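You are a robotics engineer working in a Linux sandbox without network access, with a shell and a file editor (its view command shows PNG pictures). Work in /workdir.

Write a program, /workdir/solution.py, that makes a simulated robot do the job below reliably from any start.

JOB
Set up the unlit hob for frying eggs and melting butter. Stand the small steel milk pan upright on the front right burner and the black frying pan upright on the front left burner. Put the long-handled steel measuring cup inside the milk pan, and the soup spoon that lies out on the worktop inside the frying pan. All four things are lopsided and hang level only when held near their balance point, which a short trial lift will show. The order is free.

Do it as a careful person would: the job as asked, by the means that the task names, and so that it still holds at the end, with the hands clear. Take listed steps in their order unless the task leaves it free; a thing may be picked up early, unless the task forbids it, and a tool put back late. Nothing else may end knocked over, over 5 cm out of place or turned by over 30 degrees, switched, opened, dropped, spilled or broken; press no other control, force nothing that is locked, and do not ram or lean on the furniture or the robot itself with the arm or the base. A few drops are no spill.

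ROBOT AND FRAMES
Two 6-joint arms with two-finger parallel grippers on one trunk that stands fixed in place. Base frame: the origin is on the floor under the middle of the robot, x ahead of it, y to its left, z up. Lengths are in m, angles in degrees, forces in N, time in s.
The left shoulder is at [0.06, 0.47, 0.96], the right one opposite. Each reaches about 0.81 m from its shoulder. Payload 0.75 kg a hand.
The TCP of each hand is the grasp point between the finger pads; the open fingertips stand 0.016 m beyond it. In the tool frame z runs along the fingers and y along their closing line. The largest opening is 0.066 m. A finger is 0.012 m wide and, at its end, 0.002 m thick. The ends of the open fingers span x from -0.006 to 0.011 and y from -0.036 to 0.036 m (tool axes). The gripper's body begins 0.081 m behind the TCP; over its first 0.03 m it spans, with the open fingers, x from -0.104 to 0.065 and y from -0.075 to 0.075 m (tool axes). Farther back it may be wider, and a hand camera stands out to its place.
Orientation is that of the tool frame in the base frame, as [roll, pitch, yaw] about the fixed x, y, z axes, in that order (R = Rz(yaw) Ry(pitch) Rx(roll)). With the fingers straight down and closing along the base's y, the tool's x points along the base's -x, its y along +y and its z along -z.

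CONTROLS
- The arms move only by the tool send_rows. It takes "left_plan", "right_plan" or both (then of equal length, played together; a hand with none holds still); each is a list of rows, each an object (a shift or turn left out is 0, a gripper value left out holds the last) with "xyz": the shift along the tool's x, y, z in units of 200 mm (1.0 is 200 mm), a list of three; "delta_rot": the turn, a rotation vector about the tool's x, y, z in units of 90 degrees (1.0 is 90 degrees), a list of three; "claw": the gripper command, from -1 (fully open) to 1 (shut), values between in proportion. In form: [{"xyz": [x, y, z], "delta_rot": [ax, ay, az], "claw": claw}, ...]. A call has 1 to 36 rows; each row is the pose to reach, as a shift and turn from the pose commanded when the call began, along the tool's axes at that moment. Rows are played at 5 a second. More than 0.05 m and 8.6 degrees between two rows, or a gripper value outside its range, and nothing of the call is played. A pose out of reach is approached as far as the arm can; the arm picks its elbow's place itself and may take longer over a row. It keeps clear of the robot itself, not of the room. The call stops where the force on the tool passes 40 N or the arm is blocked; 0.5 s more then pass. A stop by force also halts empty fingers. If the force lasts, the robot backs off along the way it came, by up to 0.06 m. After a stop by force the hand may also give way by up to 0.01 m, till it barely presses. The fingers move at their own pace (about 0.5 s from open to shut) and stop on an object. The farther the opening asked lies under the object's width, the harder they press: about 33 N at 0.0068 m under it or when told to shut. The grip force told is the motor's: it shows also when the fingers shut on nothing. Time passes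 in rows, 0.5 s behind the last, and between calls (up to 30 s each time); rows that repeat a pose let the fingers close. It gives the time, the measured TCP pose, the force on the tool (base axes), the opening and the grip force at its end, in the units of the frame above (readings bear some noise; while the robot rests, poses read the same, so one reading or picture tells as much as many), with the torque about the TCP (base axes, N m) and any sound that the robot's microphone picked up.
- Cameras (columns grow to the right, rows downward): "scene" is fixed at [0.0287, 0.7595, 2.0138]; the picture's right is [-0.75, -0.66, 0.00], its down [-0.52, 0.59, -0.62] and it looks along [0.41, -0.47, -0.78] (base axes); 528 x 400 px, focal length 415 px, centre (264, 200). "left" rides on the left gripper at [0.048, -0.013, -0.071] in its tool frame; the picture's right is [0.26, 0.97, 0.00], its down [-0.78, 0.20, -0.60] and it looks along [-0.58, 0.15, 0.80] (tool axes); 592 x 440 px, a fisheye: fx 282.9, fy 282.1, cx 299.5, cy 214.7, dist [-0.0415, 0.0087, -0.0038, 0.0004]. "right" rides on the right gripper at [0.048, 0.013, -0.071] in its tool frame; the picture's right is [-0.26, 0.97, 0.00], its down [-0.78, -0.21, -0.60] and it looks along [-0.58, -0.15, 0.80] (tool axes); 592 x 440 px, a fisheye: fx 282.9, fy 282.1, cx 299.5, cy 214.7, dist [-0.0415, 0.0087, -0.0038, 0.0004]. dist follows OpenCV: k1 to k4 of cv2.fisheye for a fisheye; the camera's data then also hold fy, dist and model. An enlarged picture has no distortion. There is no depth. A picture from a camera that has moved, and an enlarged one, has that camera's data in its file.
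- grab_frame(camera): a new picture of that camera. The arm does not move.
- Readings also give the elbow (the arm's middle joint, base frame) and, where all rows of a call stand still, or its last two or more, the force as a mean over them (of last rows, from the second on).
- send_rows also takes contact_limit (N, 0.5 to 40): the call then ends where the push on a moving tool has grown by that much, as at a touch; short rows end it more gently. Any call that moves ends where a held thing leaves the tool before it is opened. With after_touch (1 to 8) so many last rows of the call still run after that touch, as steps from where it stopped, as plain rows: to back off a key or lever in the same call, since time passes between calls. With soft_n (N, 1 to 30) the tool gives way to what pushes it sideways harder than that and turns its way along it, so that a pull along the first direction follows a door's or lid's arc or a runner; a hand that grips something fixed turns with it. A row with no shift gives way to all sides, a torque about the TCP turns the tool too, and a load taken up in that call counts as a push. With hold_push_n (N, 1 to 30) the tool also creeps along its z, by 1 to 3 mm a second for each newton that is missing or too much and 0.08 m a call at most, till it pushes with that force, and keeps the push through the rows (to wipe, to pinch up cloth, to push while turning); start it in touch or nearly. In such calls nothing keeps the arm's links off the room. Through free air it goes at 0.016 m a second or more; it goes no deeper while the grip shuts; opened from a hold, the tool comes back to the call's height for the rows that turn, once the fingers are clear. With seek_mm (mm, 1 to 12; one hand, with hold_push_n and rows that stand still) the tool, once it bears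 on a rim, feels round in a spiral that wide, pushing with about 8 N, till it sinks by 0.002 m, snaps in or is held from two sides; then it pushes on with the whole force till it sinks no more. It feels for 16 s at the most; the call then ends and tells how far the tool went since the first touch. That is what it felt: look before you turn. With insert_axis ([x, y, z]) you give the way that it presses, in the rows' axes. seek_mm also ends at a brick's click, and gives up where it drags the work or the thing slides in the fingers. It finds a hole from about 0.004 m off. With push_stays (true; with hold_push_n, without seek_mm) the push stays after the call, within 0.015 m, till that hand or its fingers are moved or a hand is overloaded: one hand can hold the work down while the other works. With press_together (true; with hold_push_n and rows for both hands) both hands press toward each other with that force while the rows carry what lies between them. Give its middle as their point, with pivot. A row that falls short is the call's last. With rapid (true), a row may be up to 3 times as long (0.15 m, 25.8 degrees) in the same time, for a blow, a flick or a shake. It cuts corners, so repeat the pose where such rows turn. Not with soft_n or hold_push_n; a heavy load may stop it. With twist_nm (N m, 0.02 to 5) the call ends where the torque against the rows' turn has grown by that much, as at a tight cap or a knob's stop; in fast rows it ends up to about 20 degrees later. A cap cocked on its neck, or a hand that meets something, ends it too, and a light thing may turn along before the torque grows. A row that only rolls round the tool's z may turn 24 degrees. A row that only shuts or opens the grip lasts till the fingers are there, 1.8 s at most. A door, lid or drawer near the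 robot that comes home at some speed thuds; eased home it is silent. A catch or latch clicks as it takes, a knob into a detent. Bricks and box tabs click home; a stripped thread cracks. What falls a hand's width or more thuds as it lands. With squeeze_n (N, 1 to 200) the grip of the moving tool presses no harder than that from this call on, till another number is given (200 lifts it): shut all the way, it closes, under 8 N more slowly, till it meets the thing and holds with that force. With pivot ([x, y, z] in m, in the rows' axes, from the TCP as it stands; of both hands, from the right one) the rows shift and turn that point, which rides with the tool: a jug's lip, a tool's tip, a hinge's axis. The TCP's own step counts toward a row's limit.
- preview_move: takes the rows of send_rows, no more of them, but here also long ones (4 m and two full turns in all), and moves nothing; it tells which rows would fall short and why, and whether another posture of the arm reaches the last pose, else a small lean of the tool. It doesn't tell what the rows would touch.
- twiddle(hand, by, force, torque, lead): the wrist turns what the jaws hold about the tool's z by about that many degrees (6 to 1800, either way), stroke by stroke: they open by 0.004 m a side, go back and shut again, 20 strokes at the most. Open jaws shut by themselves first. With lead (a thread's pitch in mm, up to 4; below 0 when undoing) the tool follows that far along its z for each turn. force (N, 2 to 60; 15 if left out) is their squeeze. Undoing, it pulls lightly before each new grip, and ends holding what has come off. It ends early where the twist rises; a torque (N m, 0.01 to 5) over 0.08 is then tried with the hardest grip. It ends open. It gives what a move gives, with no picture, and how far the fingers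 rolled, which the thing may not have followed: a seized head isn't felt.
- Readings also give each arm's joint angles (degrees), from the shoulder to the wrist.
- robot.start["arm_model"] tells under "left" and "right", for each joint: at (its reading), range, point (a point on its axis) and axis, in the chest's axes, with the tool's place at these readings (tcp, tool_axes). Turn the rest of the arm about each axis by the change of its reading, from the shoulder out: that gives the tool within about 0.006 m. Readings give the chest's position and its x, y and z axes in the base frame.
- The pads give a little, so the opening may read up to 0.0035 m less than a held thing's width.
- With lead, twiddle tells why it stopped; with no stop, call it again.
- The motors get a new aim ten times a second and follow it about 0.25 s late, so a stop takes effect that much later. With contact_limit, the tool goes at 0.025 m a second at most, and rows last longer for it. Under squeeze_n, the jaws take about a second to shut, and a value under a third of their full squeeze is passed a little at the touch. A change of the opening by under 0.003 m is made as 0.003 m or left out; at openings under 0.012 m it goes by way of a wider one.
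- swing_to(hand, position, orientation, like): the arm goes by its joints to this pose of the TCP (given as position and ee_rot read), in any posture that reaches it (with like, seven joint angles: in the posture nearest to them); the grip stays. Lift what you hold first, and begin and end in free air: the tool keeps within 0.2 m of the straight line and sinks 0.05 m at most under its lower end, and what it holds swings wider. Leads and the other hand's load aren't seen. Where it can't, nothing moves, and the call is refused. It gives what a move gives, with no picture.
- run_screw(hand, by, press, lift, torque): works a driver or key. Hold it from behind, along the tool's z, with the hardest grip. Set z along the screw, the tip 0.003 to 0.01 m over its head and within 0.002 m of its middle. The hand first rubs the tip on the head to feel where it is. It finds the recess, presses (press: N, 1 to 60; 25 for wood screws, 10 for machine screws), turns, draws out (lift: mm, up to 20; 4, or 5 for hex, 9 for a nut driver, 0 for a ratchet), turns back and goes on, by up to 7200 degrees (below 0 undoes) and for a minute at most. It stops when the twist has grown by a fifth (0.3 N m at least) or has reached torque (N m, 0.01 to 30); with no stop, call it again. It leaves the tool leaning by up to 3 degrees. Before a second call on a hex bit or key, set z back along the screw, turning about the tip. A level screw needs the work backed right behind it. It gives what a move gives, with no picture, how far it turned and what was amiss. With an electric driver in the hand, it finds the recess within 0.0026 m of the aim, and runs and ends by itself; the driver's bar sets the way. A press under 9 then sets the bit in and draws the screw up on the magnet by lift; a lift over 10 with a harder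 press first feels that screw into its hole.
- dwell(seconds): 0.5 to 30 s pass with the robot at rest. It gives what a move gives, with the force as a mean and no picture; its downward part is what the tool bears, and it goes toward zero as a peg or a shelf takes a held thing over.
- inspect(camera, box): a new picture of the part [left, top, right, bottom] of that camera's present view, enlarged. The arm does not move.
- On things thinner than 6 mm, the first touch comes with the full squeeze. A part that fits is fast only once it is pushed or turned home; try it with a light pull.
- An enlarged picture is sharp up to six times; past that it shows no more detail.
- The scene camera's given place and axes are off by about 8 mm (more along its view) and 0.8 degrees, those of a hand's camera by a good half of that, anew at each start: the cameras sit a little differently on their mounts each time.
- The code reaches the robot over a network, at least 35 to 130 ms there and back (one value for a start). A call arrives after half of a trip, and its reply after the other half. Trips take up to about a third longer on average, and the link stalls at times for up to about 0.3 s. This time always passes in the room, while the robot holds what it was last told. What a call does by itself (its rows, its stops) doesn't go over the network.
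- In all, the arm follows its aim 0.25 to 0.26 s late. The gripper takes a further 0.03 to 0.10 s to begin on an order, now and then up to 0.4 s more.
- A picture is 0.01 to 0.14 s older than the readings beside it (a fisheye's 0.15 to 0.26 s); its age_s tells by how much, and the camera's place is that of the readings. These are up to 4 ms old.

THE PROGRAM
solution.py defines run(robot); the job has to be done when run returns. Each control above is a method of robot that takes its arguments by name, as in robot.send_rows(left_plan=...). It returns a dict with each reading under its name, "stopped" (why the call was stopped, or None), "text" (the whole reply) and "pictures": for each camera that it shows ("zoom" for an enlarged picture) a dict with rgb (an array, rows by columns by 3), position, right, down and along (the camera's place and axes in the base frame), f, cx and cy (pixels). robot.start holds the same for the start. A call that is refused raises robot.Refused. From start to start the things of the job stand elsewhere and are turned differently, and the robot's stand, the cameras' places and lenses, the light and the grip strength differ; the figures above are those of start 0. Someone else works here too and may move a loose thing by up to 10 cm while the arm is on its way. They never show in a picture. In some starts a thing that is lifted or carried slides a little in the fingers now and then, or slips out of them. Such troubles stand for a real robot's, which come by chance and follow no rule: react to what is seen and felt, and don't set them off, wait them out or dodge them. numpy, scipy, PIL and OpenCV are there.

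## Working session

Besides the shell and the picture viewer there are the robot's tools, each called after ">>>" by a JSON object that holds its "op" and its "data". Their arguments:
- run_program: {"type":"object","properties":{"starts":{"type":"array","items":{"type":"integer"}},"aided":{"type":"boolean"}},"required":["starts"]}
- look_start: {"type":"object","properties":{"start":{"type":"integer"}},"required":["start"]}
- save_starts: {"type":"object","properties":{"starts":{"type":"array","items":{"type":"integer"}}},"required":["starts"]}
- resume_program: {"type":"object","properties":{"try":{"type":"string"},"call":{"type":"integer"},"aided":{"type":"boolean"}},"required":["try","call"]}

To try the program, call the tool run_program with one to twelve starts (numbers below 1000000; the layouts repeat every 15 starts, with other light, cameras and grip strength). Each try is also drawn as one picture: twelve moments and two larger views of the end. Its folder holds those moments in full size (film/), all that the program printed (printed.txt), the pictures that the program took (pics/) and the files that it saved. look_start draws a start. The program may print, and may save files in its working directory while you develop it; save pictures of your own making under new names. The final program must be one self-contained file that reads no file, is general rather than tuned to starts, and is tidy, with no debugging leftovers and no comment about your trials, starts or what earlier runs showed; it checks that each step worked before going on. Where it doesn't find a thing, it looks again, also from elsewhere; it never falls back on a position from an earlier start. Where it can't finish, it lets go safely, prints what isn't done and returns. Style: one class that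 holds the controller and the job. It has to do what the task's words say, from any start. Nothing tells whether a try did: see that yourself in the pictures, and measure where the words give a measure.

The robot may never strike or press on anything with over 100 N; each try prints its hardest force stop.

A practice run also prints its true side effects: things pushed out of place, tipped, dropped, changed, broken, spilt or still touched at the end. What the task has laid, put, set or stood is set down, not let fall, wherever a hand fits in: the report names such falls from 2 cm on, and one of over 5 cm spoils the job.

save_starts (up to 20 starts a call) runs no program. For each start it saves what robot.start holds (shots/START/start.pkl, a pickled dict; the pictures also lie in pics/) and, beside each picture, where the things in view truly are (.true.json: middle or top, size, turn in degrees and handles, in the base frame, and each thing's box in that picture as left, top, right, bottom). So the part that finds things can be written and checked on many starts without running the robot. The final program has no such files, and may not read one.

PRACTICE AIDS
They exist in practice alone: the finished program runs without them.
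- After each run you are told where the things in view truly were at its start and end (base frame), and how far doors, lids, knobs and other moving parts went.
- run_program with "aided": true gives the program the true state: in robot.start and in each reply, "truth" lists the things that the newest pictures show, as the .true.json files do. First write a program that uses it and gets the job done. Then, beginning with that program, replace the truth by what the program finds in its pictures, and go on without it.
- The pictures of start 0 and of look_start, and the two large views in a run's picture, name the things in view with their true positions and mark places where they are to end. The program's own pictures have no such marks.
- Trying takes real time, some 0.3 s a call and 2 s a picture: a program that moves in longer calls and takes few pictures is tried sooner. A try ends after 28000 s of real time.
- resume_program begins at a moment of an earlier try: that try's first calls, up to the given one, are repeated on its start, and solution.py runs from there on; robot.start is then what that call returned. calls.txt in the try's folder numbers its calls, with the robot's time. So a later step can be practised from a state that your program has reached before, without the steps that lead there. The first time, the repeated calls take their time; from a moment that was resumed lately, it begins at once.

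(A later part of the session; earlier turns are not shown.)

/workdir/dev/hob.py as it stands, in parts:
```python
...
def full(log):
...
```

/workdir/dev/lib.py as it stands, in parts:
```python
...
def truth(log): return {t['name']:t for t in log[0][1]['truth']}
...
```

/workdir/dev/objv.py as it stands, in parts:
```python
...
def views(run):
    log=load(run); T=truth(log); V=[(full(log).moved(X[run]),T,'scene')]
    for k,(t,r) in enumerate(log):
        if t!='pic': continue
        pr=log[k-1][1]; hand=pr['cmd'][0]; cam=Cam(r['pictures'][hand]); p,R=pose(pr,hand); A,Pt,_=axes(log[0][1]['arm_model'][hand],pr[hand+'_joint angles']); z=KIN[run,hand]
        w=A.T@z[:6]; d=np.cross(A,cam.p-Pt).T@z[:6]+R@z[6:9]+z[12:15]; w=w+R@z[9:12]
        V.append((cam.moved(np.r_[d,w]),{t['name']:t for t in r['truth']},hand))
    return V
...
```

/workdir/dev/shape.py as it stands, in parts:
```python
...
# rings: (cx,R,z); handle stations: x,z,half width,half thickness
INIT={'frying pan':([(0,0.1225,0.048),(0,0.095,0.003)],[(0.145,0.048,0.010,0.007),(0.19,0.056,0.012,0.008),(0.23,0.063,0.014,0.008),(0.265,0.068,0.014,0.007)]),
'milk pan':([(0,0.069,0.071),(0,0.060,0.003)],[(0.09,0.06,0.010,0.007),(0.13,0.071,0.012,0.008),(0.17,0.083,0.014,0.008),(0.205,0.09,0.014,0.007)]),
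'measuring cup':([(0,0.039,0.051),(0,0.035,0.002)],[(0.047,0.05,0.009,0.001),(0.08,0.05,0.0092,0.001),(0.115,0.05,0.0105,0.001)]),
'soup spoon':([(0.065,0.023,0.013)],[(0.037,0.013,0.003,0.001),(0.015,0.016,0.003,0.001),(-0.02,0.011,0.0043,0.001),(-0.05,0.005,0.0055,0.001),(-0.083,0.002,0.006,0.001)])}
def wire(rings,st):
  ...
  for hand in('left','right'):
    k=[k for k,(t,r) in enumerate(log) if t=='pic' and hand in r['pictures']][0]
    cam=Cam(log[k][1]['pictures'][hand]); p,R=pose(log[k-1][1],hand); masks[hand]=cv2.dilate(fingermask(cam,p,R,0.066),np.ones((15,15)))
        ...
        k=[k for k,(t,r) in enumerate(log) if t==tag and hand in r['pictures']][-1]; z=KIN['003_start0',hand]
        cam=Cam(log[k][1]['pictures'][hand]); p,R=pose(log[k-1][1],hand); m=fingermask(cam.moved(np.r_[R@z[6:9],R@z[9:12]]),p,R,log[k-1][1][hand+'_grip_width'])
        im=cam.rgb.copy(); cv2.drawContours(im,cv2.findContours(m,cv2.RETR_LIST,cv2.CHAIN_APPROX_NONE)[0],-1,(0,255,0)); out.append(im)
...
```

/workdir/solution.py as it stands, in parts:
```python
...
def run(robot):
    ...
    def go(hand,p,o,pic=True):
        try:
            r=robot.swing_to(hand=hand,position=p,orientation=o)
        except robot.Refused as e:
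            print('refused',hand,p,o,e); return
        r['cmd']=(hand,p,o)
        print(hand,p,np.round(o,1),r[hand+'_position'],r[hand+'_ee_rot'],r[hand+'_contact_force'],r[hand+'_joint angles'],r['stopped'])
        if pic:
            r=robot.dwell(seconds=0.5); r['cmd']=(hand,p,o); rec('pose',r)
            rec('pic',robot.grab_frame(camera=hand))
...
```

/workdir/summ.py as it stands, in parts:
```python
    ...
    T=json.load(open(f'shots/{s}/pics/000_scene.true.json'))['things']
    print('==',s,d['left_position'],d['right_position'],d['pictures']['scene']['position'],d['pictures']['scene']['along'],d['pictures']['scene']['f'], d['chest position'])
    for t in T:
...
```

View /tmp/a.png

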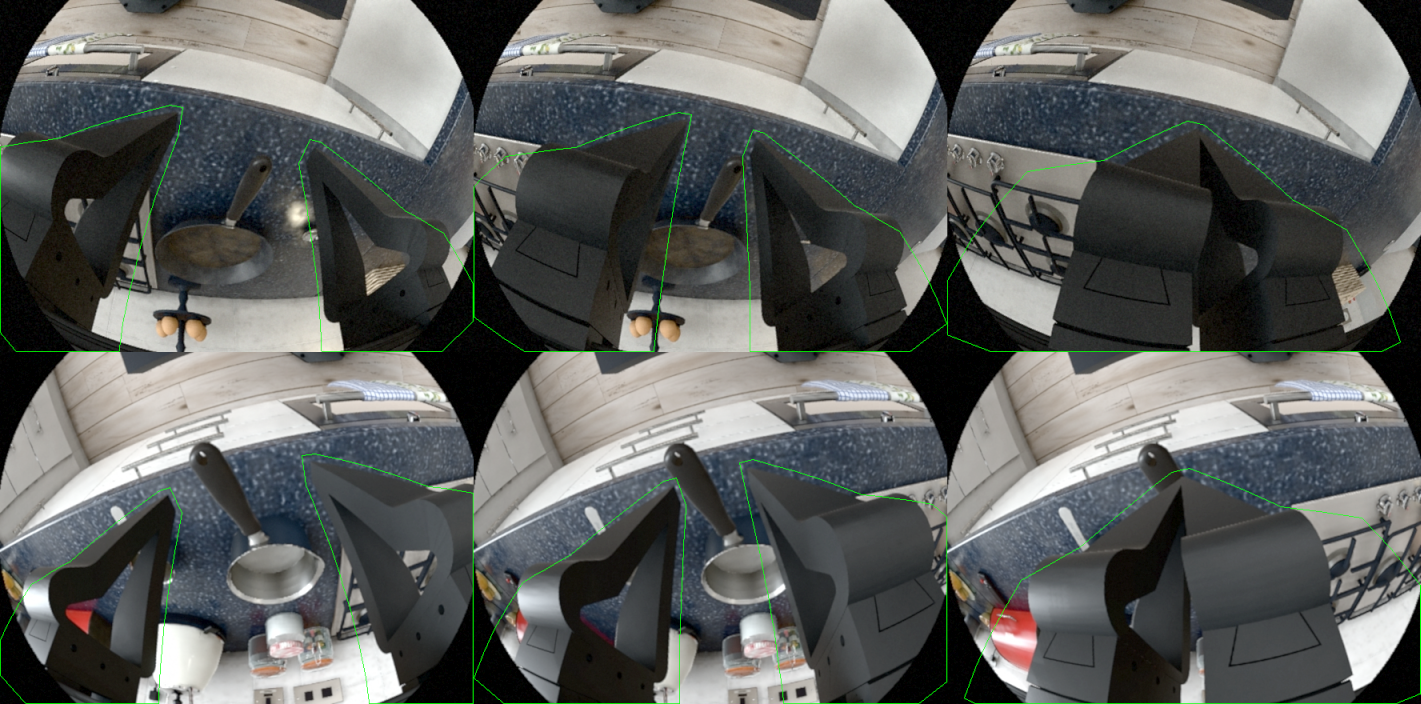

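```bash
mkdir -p /workdir/src; cd /workdir/src; cat > a_geom.py <<'E'
"""Sets up the hob: the two pans go onto the front burners, the cup and the spoon into them.

The scene camera is calibrated on the hob's grate and maps the worktop's speckle. The hand
cameras locate themselves on that map, which calibrates each arm. Things are found by fitting
outline models to the pictures' edges: before they are gripped, while they hang in the hand
and after they are set down. Poses are 4 x 4 matrices in the base frame, in metres.
"""
from types import SimpleNamespace

import cv2
import numpy as np
from scipy.ndimage import map_coordinates, maximum_filter
from scipy.optimize import least_squares
from scipy.spatial.transform import Rotation

WORKTOP = 0.910           # height of the worktop
GRATE = 0.957             # height of the pan supports
BURNER_SPAN = 0.225       # from the hob's middle line to a front burner
HOB_PLATE = (-0.175, 0.335, 0.345)    # front, back and half width, from between the front burners
COUNTER_FRONT = -0.275    # the worktop's front edge, from the same place

SIDE = {"left": 1, "right": -1}
SHOULDER = {"left": np.array([0.06, 0.47, 0.96]), "right": np.array([0.06, -0.47, 0.96])}
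UPPER_ARM, FOREARM, HAND_LENGTH = 0.306, 0.300, 0.200
FINGERTIP = 0.016         # beyond the TCP
FULL_OPENING = 0.066
# Sections of a finger, tip first: z, x range, and y range outward from its inner face.
FINGER = ((0.018, (-0.004, 0.011), (-0.002, 0.004)), (-0.006, (-0.008, 0.014), (-0.002, 0.016)),
          (-0.030, (-0.012, 0.016), (-0.002, 0.028)), (-0.045, (-0.014, 0.020), (-0.002, 0.042)),
          (-0.065, (-0.017, 0.021), (-0.002, 0.044)), (-0.085, (-0.020, 0.022), (-0.002, 0.045)))

MAP_STEP = 0.0015
MAP_CORNER = np.array([0.12, -1.20])
MAP_SIZE = (600, 1600)
UP = np.array([0.0, 0.0, 1.0])

# Each thing is a round bowl with a handle along +x; its origin lies under the bowl's middle.
# rim and floor: (radius, height). handle: (x, height, half width, half thickness) along it.
SHAPES = {
    "frying pan": dict(rim=(0.1227, 0.043), floor=(0.097, 0.004), handle=(
        (0.145, 0.042, 0.0098, 0.007), (0.190, 0.051, 0.0117, 0.008),
        (0.230, 0.059, 0.0133, 0.009), (0.268, 0.066, 0.0129, 0.009))),
    "milk pan": dict(rim=(0.0694, 0.0713), floor=(0.065, 0.003), handle=(
        (0.090, 0.056, 0.0110, 0.009), (0.130, 0.068, 0.0123, 0.010),
        (0.170, 0.079, 0.0150, 0.012), (0.205, 0.090, 0.0140, 0.012))),
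    "measuring cup": dict(rim=(0.040, 0.052), floor=(0.0358, 0.0015), handle=(
        (0.046, 0.0513, 0.0088, 0.0005), (0.080, 0.0514, 0.0087, 0.0005),
        (0.116, 0.0516, 0.0105, 0.0005))),
    "soup spoon": dict(rim=(0.0233, 0.0145), floor=None, handle=(
        (0.028, 0.0160, 0.0032, 0.001), (0.050, 0.0170, 0.0030, 0.001),
        (0.085, 0.0102, 0.0044, 0.001), (0.115, 0.0040, 0.0055, 0.001),
        (0.148, 0.0015, 0.0062, 0.001))),
}
RIM, FLOOR, HANDLE = 0, 1, 2


# ---------------------------------------------------------------- poses

def make_pose(position=(0, 0, 0), rotation=np.eye(3)):
    pose = np.eye(4)
    pose[:3, :3], pose[:3, 3] = rotation, position
    return pose


def turn(vector):
    return Rotation.from_rotvec(vector).as_matrix()


def level_pose(x, y, z, yaw):
    return make_pose((x, y, z), turn(yaw * UP))


def apply(pose, points):
    return np.asarray(points) @ pose[:3, :3].T + pose[:3, 3]


def nudge(pose, step):
    """The pose shifted by step[:3] and turned about its own origin by step[3:], in base axes."""
    return make_pose(pose[:3, 3] + step[:3], turn(step[3:]) @ pose[:3, :3])


def gap(start, end):
    """The step that nudges start onto end."""
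    spin = Rotation.from_matrix(end[:3, :3] @ start[:3, :3].T).as_rotvec()
    return np.r_[end[:3, 3] - start[:3, 3], spin]


def raised(pose, height):
    return nudge(pose, np.r_[height * UP, 0, 0, 0])


def unit(vectors):
    return vectors / (np.linalg.norm(vectors, axis=-1, keepdims=True) + 1e-12)


def heading(angle):
    return np.array([np.cos(angle), np.sin(angle), 0.0])


def yaw_of(pose):
    return np.arctan2(pose[1, 0], pose[0, 0])


def tilt_of(pose):
    """How far a thing leans from upright, in degrees."""
    return np.degrees(np.arccos(np.clip(pose[2, 2], -1, 1)))


def wrap(angle):
    return (angle + np.pi) % (2 * np.pi) - np.pi


def hand_pose(position, yaw=0.0, lean=0.0):
    """Fingers down, the camera facing `yaw`, the fingers leaning that way by `lean` (degrees)."""
    angles = [180, lean, 180 + yaw]
    return make_pose(position, Rotation.from_euler("xyz", angles, degrees=True).as_matrix())


# ---------------------------------------------------------------- pictures

def make_view(picture):
    """A picture as log brightness, with its camera and a mask of the usable pixels."""
    u, _, vt = np.linalg.svd(np.array([picture[k] for k in ("right", "down", "along")]).T)
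    grey = np.log(picture["rgb"].astype(np.float32).mean(axis=2) + 12)
    clear = np.zeros(grey.shape, np.float32)
    clear[3:-3, 3:-3] = 1
    return SimpleNamespace(
        pose=make_pose(picture["position"], u @ vt), grey=grey, clear=clear, edges=None,
        focal=np.array([picture["f"], picture.get("fy", picture["f"])]),
        centre=np.array([picture["cx"], picture["cy"]]) - 0.5,
        dist=picture["dist"] if picture.get("model") == "fisheye" else None)


def project(view, points, pose=None):
    pose = view.pose if pose is None else pose
    local = (np.asarray(points) - pose[:3, 3]) @ pose[:3, :3]
    if view.dist is None:
        scale = 1 / np.maximum(local[..., 2], 1e-3)
    else:
        radius = np.hypot(local[..., 0], local[..., 1]) + 1e-9
        angle = np.arctan2(radius, local[..., 2])
        scale = angle * np.polyval(np.r_[view.dist[::-1], 1], angle ** 2) / radius
    return local[..., :2] * scale[..., None] * view.focal + view.centre


def sample(image, pixels):
    return map_coordinates(image, [pixels[..., 1], pixels[..., 0]], order=1)


def blur(image, sigma):
    return cv2.GaussianBlur(image, (0, 0), sigma)


def plan_view(view, corner, size, step, height):
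    """The view as seen from above on a level plane (rows along x), and where it is usable."""
    axes = [corner[k] + step * (np.arange(2 * size[k]) - 0.5) / 2 for k in (0, 1)]
    x, y = np.meshgrid(*axes, indexing="ij")
    pixels = project(view, np.dstack([x, y, np.full_like(x, height)])).astype(np.float32)
    grey = cv2.remap(view.grey, pixels, None, cv2.INTER_LINEAR, borderMode=cv2.BORDER_REPLICATE)
    clear = cv2.remap(view.clear, pixels, None, cv2.INTER_LINEAR)
    return [cv2.resize(image, (size[1], size[0]), interpolation=cv2.INTER_AREA)
            for image in (grey, clear)]


def speckle(view, corner, size):
    """The worktop's fine pattern in plan view, with even contrast."""
    grey, clear = plan_view(view, corner, size, MAP_STEP, WORKTOP)
    detail = blur(grey, 1.0) - blur(grey, 3.0)
    return clear * detail / np.sqrt(blur(detail ** 2, 5.0) + 0.015 ** 2)


def edge_field(grey, sigma):
    """Cosine and sine of twice the gradient's angle; both fade where there is no edge."""
    smooth = blur(grey, sigma)
    across = cv2.Sobel(smooth, cv2.CV_32F, 1, 0) / 8
    down = cv2.Sobel(smooth, cv2.CV_32F, 0, 1) / 8
    power = across ** 2 + down ** 2 + 0.012 ** 2
    return (across ** 2 - down ** 2) / power, 2 * across * down / power


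def hide(view, points):
    """Masks the part of a view that the hull of these points covers."""
    pixels = np.clip(project(view, points), -5000, 5000).astype(np.int32)
    cv2.fillConvexPoly(view.clear, cv2.convexHull(pixels), 0)


def finger_sections(opening):
    """Corners of both fingers in the tool frame, by finger and section."""
    return np.array([[[(x, side * (opening / 2 + y), z) for x in xs for y in ys]
                      for z, xs, ys in FINGER] for side in (-1, 1)])


# ---------------------------------------------------------------- outline models

def make_outline(pieces):
    """Joins (points, tangents, signed half width, half thickness, part) pieces."""
    points, tangents = (np.vstack([piece[k] for piece in pieces]) for k in (0, 1))
    width, thickness, part = (
        np.concatenate([np.broadcast_to(piece[k], len(piece[0])) for piece in pieces])
        for k in (2, 3, 4))
    return SimpleNamespace(points=points, tangents=tangents, width=width, thickness=thickness,
                           part=part, rim=None)


def bar(start, end, widths, thicknesses, count):
    """The two edges of a bar, or the single one of a bar without width."""
    share = (np.arange(count) + 0.5) / count
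    points = np.array(start) + np.outer(share, np.subtract(end, start))
    tangents = np.tile(unit(np.subtract(end, start)), (count, 1))
    width, thickness = (np.interp(share, (0, 1), ends) for ends in (widths, thicknesses))
    return [(points, tangents, side * width, thickness, HANDLE)
            for side in ((-1, 1) if width.any() else (1,))]


def circle(radius, height, count=24):
    angles = np.linspace(0, 2 * np.pi, count, endpoint=False)
    return np.c_[radius * np.cos(angles), radius * np.sin(angles), np.full(count, height)]


def thing_outline(shape):
    pieces = []
    for part, ring, count in ((RIM, shape["rim"], 72), (FLOOR, shape["floor"], 36)):
        if ring:
            points = circle(*ring, count)
            pieces.append((points, unit(np.cross(UP, points)), 0.0, 0.0, part))
    for a, b in zip(shape["handle"], shape["handle"][1:]):
        pieces += bar((a[0], 0, a[1]), (b[0], 0, b[1]), (a[2], b[2]), (a[3], b[3]), 8)
    outline = make_outline(pieces)
    outline.rim = shape["rim"]
    return outline


def hob_outline():
    """The bars of the pan supports and the edges of the plate, from between the front burners."""
    front, _, half = HOB_PLATE
    frame, arm, plate = (0.0433, 0.0046), (0.0420 + 0.010, 0.0052), (0.0072, 0.0)
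    frame, arm = (0.0333, 0.0046), (0.0420, 0.0052)
    lines = [(-0.063, -0.08, -0.063, 0.08, frame), (-0.05, 0, 0.05, 0, arm), (0.2, 0, 0.28, 0, arm),
             (front, -0.32, front, 0.32, plate)]
    for s in (-1, 1):
        y = s * BURNER_SPAN
        lines += [(-0.105, s * 0.145, -0.105, s * 0.305, frame),
                  (-0.085, s * 0.3265, 0.2, s * 0.3265, frame),
                  (0.125, s * 0.07, 0.125, s * 0.095, arm),
                  (-0.165, s * half, -0.12, s * half, plate)]
        for x in (0.0, 0.215):
            lines += [(x, y - 0.09, x, y - 0.05, arm), (x, y + 0.05, x, y + 0.09, arm),
                      (x - 0.09, y, x - 0.05, y, arm), (x + 0.05, y, x + 0.085, y, arm)]
    pieces = []
    for x0, y0, x1, y1, (z, radius) in lines:
        count = int(np.hypot(x1 - x0, y1 - y0) / 0.012) + 2
        pieces += bar((x0, y0, z), (x1, y1, z), (radius, radius), (radius, radius), count)
    return make_outline(pieces)


def silhouette(view, outline, pose, camera=None):
    """Pixels and normals of an outline at this pose, and which of its points can be seen."""
    camera = view.pose if camera is None else camera
    points = outline.points
    sight = (camera[:3, 3] - pose[:3, 3]) @ pose[:3, :3] - points
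    aside = unit(np.cross(outline.tangents, sight))
    upright = aside[:, 2] ** 2
    half = np.sqrt(outline.width ** 2 * (1 - upright) + outline.thickness ** 2 * upright)
    edge = points + aside * (half * np.sign(outline.width))[:, None]
    pixels = project(view, apply(pose, edge), camera)
    along = unit(project(view, apply(pose, edge + 1e-4 * outline.tangents), camera) - pixels)
    seen = sample(view.clear, pixels) > 0.5
    if outline.rim:
        radius, height = outline.rim
        rise = (height - points[:, 2]) / np.maximum(sight[:, 2], 1e-3)
        inside = np.linalg.norm((points + sight * rise[:, None])[:, :2], axis=1) < radius - 0.004
        seen &= inside | (outline.part != FLOOR)
    return pixels, np.c_[-along[:, 1], along[:, 0]], seen


def nearest_edges(view, pixels, normals, reach):
    """The strongest edge within `reach` pixels along each normal, and its strength."""
    offsets = np.arange(-reach - 1, reach + 1.01, 0.5)
    lines = pixels[:, None] + normals[:, None] * offsets[:, None]
    along = np.c_[normals[:, 1], -normals[:, 0]][:, None]
    profile = np.mean([sample(view.grey, lines + k * along) for k in range(-3, 4)], axis=0)
    slope, offsets = np.abs(profile[:, 3:] - profile[:, :-3]), offsets[:-3] + 0.75
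    best = (slope * np.exp(-0.5 * (offsets / reach) ** 2)).argmax(axis=1)
    best, index = np.clip(best, 1, len(offsets) - 2), np.arange(len(best))
    before, peak, after = (slope[index, best + k] for k in (-1, 0, 1))
    fine = np.clip(0.25 * (before - after) / np.minimum(before - 2 * peak + after, -1e-6), -0.5, 0.5)
    return pixels + normals * (offsets[best] + fine)[:, None], peak


def edge_support(view, outline, pose):
    """For each point of the outline, how well an edge runs along it (-1 to 1); and if it is seen."""
    if view.edges is None:
        view.edges = [blur(part, 1.0) for part in edge_field(view.grey, 0.8)]
    pixels, normals, seen = silhouette(view, outline, pose)
    cos, sin = (sample(part, pixels) for part in view.edges)
    nx, ny = normals.T
    return seen * (cos * (nx ** 2 - ny ** 2) + sin * 2 * nx * ny), seen


def match_score(views, outline, pose):
    """How well both the rim and the handle show at this pose: about 0 for chance, 1 at best."""
    support, seen = np.sum([edge_support(view, outline, pose) for view in views], axis=0)
    rim, handle = (support[part].sum() / (seen[part].sum() + 0.15 * part.sum())
                   for part in (outline.part == RIM, outline.part == HANDLE))
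    return float(np.sqrt(max(rim, 0) * max(handle, 0)))


def fit_outline(views, outline, pose, slack, reaches=(6, 4, 2.5, 2)):
    """Moves the pose onto the pictures' edges; `slack` is how far each of its six ways may give."""
    slack, step = np.asarray(slack, float), np.zeros(6)
    for reach in reaches:
        targets = []
        for view in views:
            pixels, normals, seen = silhouette(view, outline, nudge(pose, step * slack))
            edges, strength = nearest_edges(view, pixels, normals, reach)
            targets.append((edges, normals * (seen * np.clip(strength / 0.12, 0, 1))[:, None]))

        def misfit(trial):
            moved = nudge(pose, trial * slack)
            errors = np.concatenate([((silhouette(view, outline, moved)[0] - edges) * normals).sum(1)
                                     for view, (edges, normals) in zip(views, targets)])
            return np.r_[soften(errors, reach / 3), trial]

        step = least_squares(misfit, step, max_nfev=8).x
    return nudge(pose, step * slack)


def soften(errors, scale):
    """Residuals whose squares grow only by the logarithm beyond `scale`, to blunt outliers."""
    return np.sign(errors) * scale * np.sqrt(np.log1p((errors / scale) ** 2))


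def ring_candidates(views, shape, low, high, level, count):
    """The likeliest places for the middle of a thing's rim between two corners."""
    radius, height = shape["rim"]
    step = 0.002
    margin = int(radius / step) + 4
    corner = np.asarray(low) - margin * step
    size = np.ceil((np.asarray(high) - low) / step).astype(int) + 2 * margin
    down, across = np.mgrid[-margin:margin + 1, -margin:margin + 1].astype(np.float32)
    ring = np.exp(-0.5 * (np.hypot(down, across) - radius / step) ** 2)
    ring /= ring.sum()
    angle = 2 * np.arctan2(down, across)
    support = seen = 0
    for view in views:
        grey, clear = plan_view(view, corner, size, step, level + height)
        cos, sin = edge_field(grey, 0.8)
        support += (cv2.filter2D(cos * clear, -1, ring * np.cos(angle))
                    + cv2.filter2D(sin * clear, -1, ring * np.sin(angle)))
        seen += cv2.filter2D(clear, -1, ring)
    score = (support / (seen + 0.3))[margin:-margin, margin:-margin]
    peaks = np.argwhere((score == maximum_filter(score, 9)) & (score > 0.05))
    return [low + step * peak for peak in sorted(peaks, key=lambda p: -score[tuple(p)])[:count]]


def search_outline(views, shape, outline, low, high, level):
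    """The best upright pose of a thing that stands at this level between two corners."""
    handle = outline.part == HANDLE
    guesses = []
    for x, y in ring_candidates(views, shape, low, high, level, 8):
        poses = [level_pose(x, y, level, yaw) for yaw in np.radians(np.arange(0, 360, 2))]
        support = [sum(edge_support(view, outline, pose)[0][handle].sum() for view in views)
                   for pose in poses]
        guesses.append(poses[int(np.argmax(support))])
    guesses.sort(key=lambda pose: -match_score(views, outline, pose))
    fits = [fit_outline(views, outline, pose, RESTING, (4, 2.5, 2)) for pose in guesses[:3]]
    return max(((match_score(views, outline, pose), pose) for pose in fits),
               key=lambda fit: fit[0], default=(0.0, None))


RESTING = (0.02, 0.02, 1e-6, 1e-6, 1e-6, 0.2)
E
cat > b_core.py <<'E'


class HobJob:
    """The controller of both arms and the job that they do."""

    def __init__(self, robot):
        self.robot = robot
        self.reading = robot.start
        self.outlines = {name: thing_outline(shape) for name, shape in SHAPES.items()}
        self.things = {}                # the last seen pose of each thing
        self.hob = None
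        self.scene_error = np.zeros(6)
        self.speckle_map = None
        self.aim = {hand: self.read_pose(hand) for hand in SIDE}
        # Per arm: six joint offsets, the camera's error on its mount, the shift of its foot.
        self.arm_error = {hand: np.zeros(15) for hand in SIDE}
        self.fixes = {hand: [] for hand in SIDE}

    # ------------------------------------------------------------ the scene camera

    def scene_view(self, box):
        view = make_view(self.robot.inspect(camera="scene", box=box)["pictures"]["zoom"])
        view.pose = nudge(view.pose, self.scene_error)
        return view

    def scene_close_up(self, points):
        """An enlarged scene picture around these points, or nothing if they are out of view."""
        whole = make_view(self.robot.start["pictures"]["scene"])
        pixels = project(whole, points, nudge(whole.pose, self.scene_error))
        frame = np.array(whole.grey.shape[::-1])
        middle = (pixels.min(axis=0) + pixels.max(axis=0)) / 2
        if (middle < 0).any() or (middle > frame).any():
            return []
        half = frame * np.clip((np.ptp(pixels, axis=0) / frame).max() * 1.15, 0.2, 1.0) / 2
        middle = np.clip(middle, half, frame - half)
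        return [self.scene_view([int(v) for v in np.r_[middle - half, middle + half]])]

    def scene_mosaic(self, zoom=3):
        """The whole scene picture, enlarged tile by tile and evened out in brightness."""
        mosaic = make_view(self.robot.grab_frame(camera="scene")["pictures"]["scene"])
        rows, columns = mosaic.grey.shape
        coarse = cv2.resize(mosaic.grey, None, fx=zoom, fy=zoom, interpolation=cv2.INTER_LINEAR)
        mosaic.pose = nudge(mosaic.pose, self.scene_error)
        mosaic.focal, mosaic.centre = mosaic.focal * zoom, (mosaic.centre + 0.5) * zoom - 0.5
        mosaic.grey, mosaic.clear = coarse.copy(), np.ones_like(coarse)
        for top in np.linspace(0, rows - rows / zoom, zoom).round().astype(int).tolist():
            for left in np.linspace(0, columns - columns / zoom, zoom).round().astype(int).tolist():
                tile = self.scene_view([left, top, left + columns // zoom, top + rows // zoom])
                scale = mosaic.focal / tile.focal
                warp = np.c_[np.diag(scale), mosaic.centre - scale * tile.centre - (zoom * left, zoom * top)]
                place = np.s_[zoom * top:zoom * top + rows, zoom * left:zoom * left + columns]
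                fine = cv2.warpAffine(tile.grey, warp, coarse[place].shape[::-1],
                                      borderMode=cv2.BORDER_REPLICATE)
                mosaic.grey[place] = fine + blur(coarse[place] - fine, 8)
        return mosaic

    def find_hob(self, view):
        """Fits the hob to the scene view and corrects that camera by it; tells if that worked."""
        outline = hob_outline()
        bars = outline.points[outline.width > 0]
        step, corner, size, half = 0.004, np.array([0.1, -0.8]), (280, 400), 105
        grey, _ = plan_view(view, corner, size, step, GRATE - 0.008)
        ridges = np.clip(blur(grey, 3.0) - blur(grey, 1.0), -0.15, 0.15)
        best = (-np.inf,)
        for yaw in np.radians(np.arange(-10, 10.1, 1.0)):
            for scale in (0.95, 0.975, 1.0, 1.025, 1.05):
                cells = scale * apply(level_pose(0, 0, 0, yaw), bars)[:, :2] / step
                template = np.zeros((2 * half + 1, 2 * half + 1), np.float32)
                template[tuple((cells.round().astype(int) + half).T)] = 1
                _, score, _, (j, i) = cv2.minMaxLoc(cv2.matchTemplate(ridges, template, cv2.TM_CCORR))
                if score > best[0]:
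                    best = score, yaw, corner + step * (np.array([i, j]) + half), step * cells
        _, yaw, origin, places = best
        slack = np.r_[[0.008] * 3, [np.radians(0.8)] * 3, 0.1, 0.1, np.radians(2)]

        def unpack(trial):
            values = trial * slack
            return nudge(view.pose, values[:6]), level_pose(*(origin + values[6:8]), WORKTOP, values[8])

        pixels = project(view, np.c_[origin + places, WORKTOP + bars[:, 2]])

        def coarse_misfit(trial):
            camera, hob = unpack(trial)
            return np.r_[0.3 * (project(view, apply(hob, bars), camera) - pixels).ravel(), trial]

        trial = least_squares(coarse_misfit, np.r_[np.zeros(8), yaw / slack[8]]).x
        for reach in (5, 3, 2, 2):
            camera, hob = unpack(trial)
            pixels, normals, _ = silhouette(view, outline, hob, camera)
            edges, strength = nearest_edges(view, pixels, normals, reach)

            def misfit(values):
                camera, hob = unpack(values)
                errors = ((silhouette(view, outline, hob, camera)[0] - edges) * normals).sum(axis=1)
                return np.r_[2 * soften(errors * (strength > 0.1), reach / 4), values]

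            trial = least_squares(misfit, trial).x
        camera, hob = unpack(trial)
        given, view.pose = view.pose, camera
        if edge_support(view, outline, hob)[0].mean() < 0.35:
            view.pose = given
            return False
        self.scene_error, self.hob = gap(given, camera), hob
        return True

    def map_worktop(self, view):
        """Keeps the worktop's speckle, without the hob and the things that stand on it."""
        view = SimpleNamespace(**{**vars(view), "clear": view.clear.copy()})
        front, back, half = HOB_PLATE
        hide(view, apply(self.hob, [(x, y, z) for x in (front, back) for y in (-half, half)
                                    for z in (0, GRATE - WORKTOP)]))
        for name, pose in self.things.items():
            radius, height = SHAPES[name]["rim"]
            hide(view, apply(pose, np.r_[circle(radius, 0), circle(radius, height)]))
        self.speckle_map = speckle(view, MAP_CORNER, MAP_SIZE)
        front_row = int((self.hob[0, 3] + COUNTER_FRONT - MAP_CORNER[0]) / MAP_STEP)
        self.speckle_map[:max(front_row, 0)] = 0

    # ------------------------------------------------------------ where the hands truly are

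    def read_pose(self, hand):
        rotation = Rotation.from_euler("xyz", self.reading[hand + "_ee_rot"], degrees=True)
        return make_pose(self.reading[hand + "_position"], rotation.as_matrix())

    def opening(self, hand):
        return self.reading[hand + "_grip_width"]

    def error_model(self, hand, point, on_camera):
        """The 6 x 15 matrix that turns an arm's errors into the error of a point of its hand."""
        model = self.robot.start["arm_model"][hand]
        chain, columns = make_pose(self.robot.start["chest position"]), []
        for at, spot, axis, angle in zip(model["at"], model["point"], model["axis"],
                                         self.reading[hand + "_joint angles"]):
            if np.any(axis):
                direction = chain[:3, :3] @ axis
                columns.append(np.r_[np.cross(direction, point - apply(chain, spot)), direction])
                spin = turn(unit(np.array(axis)) * np.radians(angle - at))
                chain = chain @ make_pose(spot - spin @ spot, spin)
        mount = np.kron(np.eye(2), self.read_pose(hand)[:3, :3]) * on_camera
        return np.hstack([np.array(columns).T, mount, np.eye(6)[:, :3]])

    def true_pose(self, hand):
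        pose = self.read_pose(hand)
        return nudge(pose, self.error_model(hand, pose[:3, 3], False) @ self.arm_error[hand])

    def locate_camera(self, view):
        """The pose of a hand's camera from the worktop's speckle, or None if too little is seen."""
        prior, half, cells = view.pose, 14, 380
        slack, trial = np.r_[[0.02] * 3, [0.06] * 3], np.zeros(6)
        padded = np.pad(self.speckle_map, cells)
        for reach in (36, 6, 3):
            view.pose = nudge(prior, trial * slack)
            height = view.pose[2, 3] - WORKTOP
            below = view.pose[:2, 3] + 0.3 * height * view.pose[:2, 2]
            first = ((below - MAP_CORNER) / MAP_STEP).astype(int) - cells // 2
            first = np.clip(first, 50 - cells, np.array(MAP_SIZE) - 50)
            corner = MAP_CORNER + first * MAP_STEP
            pattern = speckle(view, corner, (cells, cells))
            seen, mapped = [], []
            for i in range(half, cells - half, half):
                for j in range(half, cells - half, half):
                    spot = corner + MAP_STEP * np.array([i, j])
                    patch = pattern[i - half:i + half + 1, j - half:j + half + 1]
                    if (patch == 0).mean() > 0.3 or np.linalg.norm(spot - view.pose[:2, 3]) > 2.5 * height:
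                        continue
                    row, column = first + (i, j) + cells - half - reach
                    span = 2 * (half + reach) + 1
                    shift = best_shift(padded[row:row + span, column:column + span], patch)
                    if shift is not None:
                        seen.append(np.r_[spot, WORKTOP])
                        mapped.append(np.r_[spot + MAP_STEP * shift, WORKTOP])
            seen, mapped, view.pose, guess = np.array(seen), np.array(mapped), prior, view.pose
            if len(seen) < 12:
                return None
            _, agree = cv2.estimateAffine2D(1000 * seen[:, :2], 1000 * mapped[:, :2],
                                            ransacReprojThreshold=4, maxIters=5000)
            agree = agree.ravel() > 0
            pixels, mapped = project(view, seen[agree], guess), mapped[agree]

            def errors(values):
                return (project(view, mapped, nudge(prior, values * slack)) - pixels).ravel()

            trial = least_squares(lambda values: np.r_[2 * soften(errors(values), 0.7), values], trial).x
        good = np.linalg.norm(errors(trial).reshape(-1, 2), axis=1) < 1.0
        return nudge(prior, trial * slack) if good.sum() >= 40 and good.mean() > 0.7 else None

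    def hand_view(self, hand, calibrate=False):
        """A new picture of a hand's camera at its true pose, with the fingers masked."""
        view = make_view(self.robot.grab_frame(camera=hand)["pictures"][hand])
        given, model = view.pose, self.error_model(hand, view.pose[:3, 3], True)
        view.pose = nudge(given, model @ self.arm_error[hand])
        rows, columns = np.indices(view.grey.shape)
        view.clear[np.hypot(columns - view.centre[0], rows - view.centre[1]) > 0.98 * view.focal[0]] = 0
        for finger in apply(self.true_pose(hand), finger_sections(self.opening(hand))):
            for k in range(len(FINGER) - 1):
                hide(view, finger[k:k + 2].reshape(-1, 3))
        view.clear = cv2.erode(view.clear, np.ones((9, 9)))
        located = self.locate_camera(view) if calibrate else None
        if located is not None:
            self.fixes[hand].append((model, gap(given, located)))
            self.fit_arm(hand)
            view.pose = nudge(given, model @ self.arm_error[hand])
        return view

    def fit_arm(self, hand):
        slack = np.r_[[np.radians(2.0)] * 6, [0.005] * 3, [np.radians(0.5)] * 3, 0.01, 0.01, 0.002]
        noise = np.r_[[0.0007] * 3, [np.radians(0.15)] * 3]

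        def misfit(trial):
            errors = [(model @ (trial * slack) - error) / noise for model, error in self.fixes[hand]]
            return np.r_[soften(np.concatenate(errors), 4.0), trial]

        rows = np.vstack([model * slack / noise[:, None] for model, _ in self.fixes[hand]] + [np.eye(15)])
        wanted = np.concatenate([error / noise for _, error in self.fixes[hand]] + [np.zeros(15)])
        start = np.linalg.lstsq(rows, wanted, rcond=None)[0]
        self.arm_error[hand] = least_squares(misfit, start).x * slack

    # ------------------------------------------------------------ moving

    def swing(self, hand, pose):
        """A free move by the joints, for an empty hand in free air."""
        angles = Rotation.from_matrix(pose[:3, :3]).as_euler("xyz", degrees=True)
        self.reading = self.robot.swing_to(hand=hand, position=pose[:3, 3].tolist(),
                                           orientation=angles.tolist())
        self.aim[hand] = pose

    def play(self, hand, poses, **options):
        """Plays poses to aim at as rows; returns why the arm was stopped, or None."""
        for first in range(0, len(poses), 36):
            batch, back = poses[first:first + 36], np.linalg.inv(self.aim[hand])
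            rows = [{"xyz": (step[:3] / 0.2).tolist(), "delta_rot": (step[3:] / (np.pi / 2)).tolist()}
                    for step in (gap(np.eye(4), back @ pose) for pose in batch)]
            self.reading = self.robot.send_rows(**{hand + "_plan": rows}, **options)
            if self.reading["stopped"]:
                self.aim[hand] = self.read_pose(hand)
                return self.reading["stopped"]
            self.aim[hand] = batch[-1]
        return None

    def shift(self, hand, step, speed=0.10, **options):
        """Moves the aim by a step, easing in and out; `speed` is the mean, in m/s."""
        seconds = max(np.linalg.norm(step[:3]), 0.25 * np.linalg.norm(step[3:])) / speed
        count = max(int(np.ceil(seconds * 5)), 1)
        shares = (1 - np.cos(np.pi * np.arange(1, count + 1) / count)) / 2
        return self.play(hand, [nudge(self.aim[hand], step * share) for share in shares], **options)

    def move(self, hand, target, speed=0.10, tolerance=None, tries=6):
        """Takes the true hand to a pose, and corrects what the soft joints leave if asked to."""
        stopped = self.shift(hand, gap(self.true_pose(hand), target), speed)
        for _ in range(tries if tolerance else 0):
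            error = gap(self.true_pose(hand), target)
            if stopped or max(np.linalg.norm(error[:3]), 0.1 * np.linalg.norm(error[3:])) < tolerance:
                break
            stopped = self.shift(hand, error, speed)
        return stopped

    def grip(self, hand, opening, rows=2):
        claw = 1 - 2 * opening / FULL_OPENING
        self.reading = self.robot.send_rows(**{hand + "_plan": [{"claw": claw}] * rows})

    def park(self, hand):
        self.swing(hand, hand_pose((0.08, SIDE[hand] * 0.20, 1.14), -90 * SIDE[hand]))
E
python3 - <<'E'
p='/workdir/src/a_geom.py'
s=open(p).read()
s=s.replace("""    frame, arm, plate = (0.0433, 0.0046), (0.0420 + 0.010, 0.0052), (0.0072, 0.0)
    frame, arm = (0.0333, 0.0046), (0.0420, 0.0052)
""","""    frame, arm, plate = (0.0333, 0.0046), (0.0420, 0.0052), (0.0072, 0.0)    # height, radius
""")
s=s.replace('''def edge_field(grey, sigma):''','''def best_shift(area, patch):
    """Where a patch lies in a larger area, in cells from its middle; None if nowhere."""
    scores = cv2.matchTemplate(area, patch, cv2.TM_CCOEFF_NORMED)
    _, peak, _, (j, i) = cv2.minMaxLoc(scores)
    if peak < 0.45 or min(i, j) == 0 or max(i, j) == len(scores) - 1:
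        return None
    fine = [0.5 * (before - after) / min(before - 2 * peak + after, -1e-6) for before, after in (
        (scores[i - 1, j], scores[i + 1, j]), (scores[i, j - 1], scores[i, j + 1]))]
    return np.array([i, j]) + fine - len(scores) // 2


def edge_field(grey, sigma):''')
open(p,'w').write(s)
E
cat > dev_tools.py <<'E'


# ======== development only ========
import pickle, time
class Recorder:
    def __init__(s, robot):
        s.r = robot; s.start = robot.start; s.Refused = robot.Refused; s.log = [('start', {}, robot.start)]; s.truth = {}
        s.note(robot.start)
    def note(s, r):
        for t in r.get('truth', []) or []: s.truth[t['name']] = t
    def __getattr__(s, n):
        def f(**k):
            r = getattr(s.r, n)(**k); s.log.append((n, k, r)); s.note(r); return r
        return f
LOG = []
def say(*a):
    LOG.append(' '.join(str(np.round(x, 4).tolist()) if isinstance(x, (np.ndarray, float, np.floating)) else str(x) for x in a))
def dump(rec):
    pickle.dump(rec.log, open('log.pkl', 'wb')); open('say.txt', 'w').write('\n'.join(LOG) + '\n')
OFF = {'frying pan': (-0.0775, 0, 0), 'milk pan': (-0.075, 0.0035, 0), 'measuring cup': (-0.0425, 0, 0), 'soup spoon': (0.0645, 0, 0)}
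def truth_pose(t):
    p = level_pose(*t['centre'][:2], t['foot_top_z'][0], np.radians(t['yaw'])) @ make_pose(OFF[t['name']])
    return p @ level_pose(0, 0, 0, np.pi) if t['name'] == 'soup spoon' else p
def mm(step): return '[' + ' '.join('%.1f' % v for v in step[:3] * 1000) + ' | ' + ' '.join('%.1f' % v for v in np.degrees(step[3:])) + ']'
E
cat > exp1.py <<'E'

def run(robot):
    rec = Recorder(robot); job = HobJob(rec)
    try:
        for hand in SIDE: job.park(hand)
        t0 = time.process_time()
        view = job.scene_mosaic()
        ok = job.find_hob(view); b = rec.truth['front left burner']['top']
        say('hob', ok, job.hob[:3, 3] - [b[0], b[1] - 0.225, WORKTOP], np.degrees(yaw_of(job.hob)), mm(job.scene_error), time.process_time() - t0)
        job.map_worktop(view)
        x0 = job.hob[0, 3] + COUNTER_FRONT
        for hand, s in SIDE.items():
            for (x, y, z, yaw, lean) in ((0.0, 0.42, 1.14, 0, 0), (0.0, 0.70, 1.14, 0, 0), (0.14, 0.74, 1.10, -80, 0), (0.16, 0.60, 1.08, 0, 30), (0.14, 0.45, 1.10, 80, 15)):
                job.swing(hand, hand_pose((x0 + x, s * y, z), s * yaw, lean))
                job.hand_view(hand, True)
                say(hand, len(job.fixes[hand]), np.degrees(job.arm_error[hand][:6]).round(1), mm(job.arm_error[hand][6:12]), (job.arm_error[hand][12:] * 1000).round(1))
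            job.park(hand)
    finally:
        dump(rec)
E
cat a_geom.py b_core.py dev_tools.py exp1.py > ../solution.py; python3 -m py_compile ../solution.py
```

```text
(no output)
```

>>> {"op": "run_program", "data": {"starts": [1,10], "aided": true}}

```text
start 1: the program ran to its end; ended at 36 s after 34 calls; force stops 0; side effects: none; picture: runs/004_start1/film.png
truly, at the start (base frame, m): milk pan middle [0.474, -0.535, 0.959], turned 152.0 degrees; front right burner top [0.587, -0.31, 0.957], turned -90.0 degrees; frying pan middle [0.55, 0.497, 0.948], turned 90.0 degrees; front left burner top [0.585, 0.14, 0.957], turned -90.0 degrees; measuring cup middle [0.399, -0.783, 0.936], turned 104.0 degrees; soup spoon middle [0.42, 0.6, 0.919], turned 0.0 degrees; front left burner knob middle [0.448, 0.047, 0.93], turned to 0.0 degrees (shut 0.0, open 180.0); back left burner knob middle [0.448, -0.019, 0.93], turned to 0.0 degrees (shut 0.0, open 180.0); middle burner knob middle [0.448, -0.085, 0.93], turned to 0.0 degrees (shut 0.0, open 180.0); oven function knob middle [0.316, -0.015, 0.812], turned to -0.0 degrees (shut 0.0, open 180.0); back right burner knob middle [0.448, -0.151, 0.93], turned to 0.0 degrees (shut 0.0, open 180.0); front left burner cap middle [0.585, 0.14, 0.938], turned -90.0 degrees; front right burner knob middle [0.448, -0.217, 0.93], turned to 0.0 degrees (shut 0.0, open 180.0); oven temperature knob middle [0.316, -0.205, 0.812], turned to 0.0 degrees (shut 0.0, open 290.0)
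truly, at the end (base frame, m): milk pan middle [0.474, -0.535, 0.959], turned 152.0 degrees; front right burner top [0.587, -0.31, 0.957], turned -90.0 degrees; frying pan middle [0.55, 0.497, 0.948], turned 90.0 degrees; front left burner top [0.585, 0.14, 0.957], turned -90.0 degrees; measuring cup middle [0.399, -0.783, 0.936], turned 104.0 degrees; soup spoon middle [0.42, 0.6, 0.919], turned 0.0 degrees; oven temperature knob middle [0.316, -0.205, 0.812], turned to 0.0 degrees (shut 0.0, open 290.0); front right burner knob middle [0.448, -0.217, 0.93], turned to 0.0 degrees (shut 0.0, open 180.0); back right burner knob middle [0.448, -0.151, 0.93], turned to 0.0 degrees (shut 0.0, open 180.0); middle burner knob middle [0.448, -0.085, 0.93], turned to 0.0 degrees (shut 0.0, open 180.0); oven function knob middle [0.316, -0.015, 0.812], turned to -0.0 degrees (shut 0.0, open 180.0); front left burner knob middle [0.448, 0.047, 0.93], turned to 0.0 degrees (shut 0.0, open 180.0); back left burner knob middle [0.448, -0.019, 0.93], turned to 0.0 degrees (shut 0.0, open 180.0)
truly, parts that move: front left burner knob turns from 0 (shut) to 180 (open) degrees: 0 at the start, 0 to 0 on the way, 0 at the end; back left burner knob turns from 0 (shut) to 180 (open) degrees: 0 at the start, 0 to 0 on the way, 0 at the end; middle burner knob turns from 0 (shut) to 180 (open) degrees: 0 at the start, 0 to 0 on the way, 0 at the end; oven function knob turns from 0 (shut) to 180 (open) degrees: -0 at the start, -0 to -0 on the way, -0 at the end; back right burner knob turns from 0 (shut) to 180 (open) degrees: 0 at the start, 0 to 0 on the way, 0 at the end; front right burner knob turns from 0 (shut) to 180 (open) degrees: 0 at the start, 0 to 0 on the way, 0 at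 the end; oven temperature knob turns from 0 (shut) to 290 (open) degrees: 0 at the start, 0 to 0 on the way, 0 at the end; kettle switch turns from 0 (shut) to 14 (open) degrees: -0 at the start, -0 to -0 on the way, -0 at the end

start 10: the program ran to its end; ended at 33 s after 34 calls; force stops 0; side effects: none; picture: runs/004_start10/film.png
truly, at the start (base frame, m): milk pan middle [0.473, -0.425, 0.959], turned 90.0 degrees; front right burner top [0.585, -0.26, 0.957], turned -90.0 degrees; frying pan middle [0.55, 0.547, 0.948], turned 90.0 degrees; front left burner top [0.585, 0.19, 0.957], turned -90.0 degrees; measuring cup middle [0.488, -0.706, 0.936], turned 108.0 degrees; soup spoon middle [0.356, 0.671, 0.919], turned 103.0 degrees; front left burner knob middle [0.448, 0.097, 0.93], turned to 0.0 degrees (shut 0.0, open 180.0); back left burner knob middle [0.448, 0.031, 0.93], turned to 0.0 degrees (shut 0.0, open 180.0); back right burner knob middle [0.448, -0.101, 0.93], turned to 0.0 degrees (shut 0.0, open 180.0); front right burner knob middle [0.448, -0.167, 0.93], turned to 0.0 degrees (shut 0.0, open 180.0); middle burner knob middle [0.448, -0.035, 0.93], turned to 0.0 degrees (shut 0.0, open 180.0); oven temperature knob middle [0.316, -0.155, 0.812], turned to 0.0 degrees (shut 0.0, open 290.0); oven function knob middle [0.316, 0.035, 0.812], turned to -0.0 degrees (shut 0.0, open 180.0); front left burner cap middle [0.585, 0.19, 0.938], turned -90.0 degrees; front right burner cap middle [0.585, -0.26, 0.938], turned -90.0 degrees
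truly, at the end (base frame, m): milk pan middle [0.473, -0.425, 0.959], turned 90.0 degrees; front right burner top [0.585, -0.26, 0.957], turned -90.0 degrees; frying pan middle [0.55, 0.547, 0.948], turned 90.0 degrees; front left burner top [0.585, 0.19, 0.957], turned -90.0 degrees; measuring cup middle [0.488, -0.706, 0.936], turned 108.0 degrees; soup spoon middle [0.356, 0.671, 0.919], turned 103.0 degrees; oven temperature knob middle [0.316, -0.155, 0.812], turned to 0.0 degrees (shut 0.0, open 290.0); front right burner knob middle [0.448, -0.167, 0.93], turned to 0.0 degrees (shut 0.0, open 180.0); front left burner knob middle [0.448, 0.097, 0.93], turned to 0.0 degrees (shut 0.0, open 180.0); oven function knob middle [0.316, 0.035, 0.812], turned to -0.0 degrees (shut 0.0, open 180.0); back right burner knob middle [0.448, -0.101, 0.93], turned to 0.0 degrees (shut 0.0, open 180.0); back left burner knob middle [0.448, 0.031, 0.93], turned to 0.0 degrees (shut 0.0, open 180.0); middle burner knob middle [0.448, -0.035, 0.93], turned to 0.0 degrees (shut 0.0, open 180.0)
truly, parts that move: front left burner knob turns from 0 (shut) to 180 (open) degrees: 0 at the start, 0 to 0 on the way, 0 at the end; back left burner knob turns from 0 (shut) to 180 (open) degrees: 0 at the start, 0 to 0 on the way, 0 at the end; back right burner knob turns from 0 (shut) to 180 (open) degrees: 0 at the start, 0 to 0 on the way, 0 at the end; front right burner knob turns from 0 (shut) to 180 (open) degrees: 0 at the start, 0 to 0 on the way, 0 at the end; middle burner knob turns from 0 (shut) to 180 (open) degrees: 0 at the start, 0 to 0 on the way, 0 at the end; oven temperature knob turns from 0 (shut) to 290 (open) degrees: 0 at the start, 0 to 0 on the way, 0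 at the end; oven function knob turns from 0 (shut) to 180 (open) degrees: -0 at the start, -0 to -0 on the way, -0 at the end; kettle switch turns from 0 (shut) to 14 (open) degrees: -0 at the start, -0 to -0 on the way, -0 at the end
```

```bash
cd /workdir; cat runs/004_start1/say.txt runs/004_start10/say.txt
```

```text
hob True [0.0032, -0.0091, 0.0] 0.3344 [0.0 0.0 7.9 | 0.2 0.1 -0.0] 0.5429
left 0 [0.0, 0.0, 0.0, 0.0, 0.0, 0.0] [0.0 0.0 0.0 | 0.0 0.0 0.0] [0.0, 0.0, 0.0]
left 1 [-0.3, 0.7, 0.3, 2.5, 1.0, 1.8] [-1.6 -0.7 -1.0 | 0.2 -0.1 -0.1] [6.5, -2.8, 0.2]
left 2 [-0.1, -0.1, 0.9, 2.7, 1.0, 2.2] [-6.3 1.6 -0.1 | 0.1 0.2 -0.1] [3.7, -1.1, 0.0]
left 3 [-1.2, -0.3, 0.5, 2.4, 1.6, 0.9] [-7.6 4.0 2.1 | 0.2 -0.1 -0.1] [8.6, -7.2, -2.1]
left 4 [-1.3, 0.1, 0.0, 2.5, 1.6, 0.8] [-6.7 4.9 1.8 | 0.1 0.0 -0.1] [7.2, -9.6, -1.8]
right 1 [0.2, 1.0, 0.5, -1.2, -0.3, -0.7] [-0.8 -0.6 0.8 | 0.1 -0.0 -0.0] [3.3, -2.4, -0.1]
right 2 [0.0, 0.4, 0.9, -0.5, 0.1, -0.6] [-1.5 -0.7 2.1 | 0.6 -0.3 -0.0] [6.7, -2.1, -0.3]
right 3 [0.1, -0.2, 2.0, -0.9, -1.0, -0.5] [-3.7 3.9 -1.1 | 0.2 0.1 -0.1] [5.1, -6.6, 0.1]
right 4 [0.0, 0.1, -0.2, -1.0, 0.9, -0.6] [-3.5 3.5 7.1 | 0.1 0.2 -0.1] [6.4, -6.9, -0.4]
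right 5 [0.1, 0.1, -0.2, -1.0, 0.8, -0.6] [-3.3 3.9 6.8 | -0.0 0.2 -0.1] [6.5, -7.1, -0.5]
hob True [-0.0042, -0.0074, 0.0] -0.0276 [-0.0 0.0 -4.8 | 0.0 -0.2 0.0] 0.5149
left 1 [2.4, 0.6, -0.5, -4.2, 0.2, -1.5] [-0.9 -1.4 -1.1 | -0.3 -0.0 0.1] [3.6, -5.5, 0.2]
left 2 [1.8, -0.5, 0.2, -4.6, 0.0, -1.9] [-2.0 -2.3 -1.0 | -0.2 0.5 0.1] [6.7, -8.6, 0.1]
left 3 [1.9, -0.2, -0.5, -4.8, 0.7, -1.7] [-8.6 -4.9 1.1 | 0.0 0.3 0.2] [-0.4, -6.1, -0.2]
left 4 [1.4, -0.3, -0.1, -4.9, 0.3, -2.3] [-8.7 -2.7 -1.7 | 0.0 0.2 0.2] [-0.4, -10.2, -1.4]
left 4 [1.4, -0.3, -0.1, -4.9, 0.3, -2.3] [-8.7 -2.7 -1.7 | 0.0 0.2 0.2] [-0.4, -10.2, -1.4]
right 1 [-0.5, 0.6, 1.1, -1.3, -1.1, 0.4] [0.2 -0.1 2.7 | 0.1 -0.1 0.0] [-0.9, -0.5, -0.4]
right 2 [0.9, -0.3, 1.7, -1.4, -0.3, 2.1] [-1.2 -1.1 4.4 | -0.2 -0.4 0.1] [5.3, -4.0, -0.7]
right 3 [0.8, -0.4, 1.5, -1.4, -0.3, 2.5] [-8.0 4.4 5.1 | -0.2 -0.2 0.1] [-1.5, -9.6, -0.8]
right 4 [0.5, -0.2, -0.1, -1.5, 1.1, 1.8] [-7.8 3.5 11.1 | -0.2 -0.2 0.1] [0.0, -7.9, -1.4]
right 5 [0.5, -0.1, -0.1, -1.5, 1.1, 1.7] [-7.9 1.8 11.9 | -0.3 -0.2 0.1] [-1.3, -6.0, -0.7]
```

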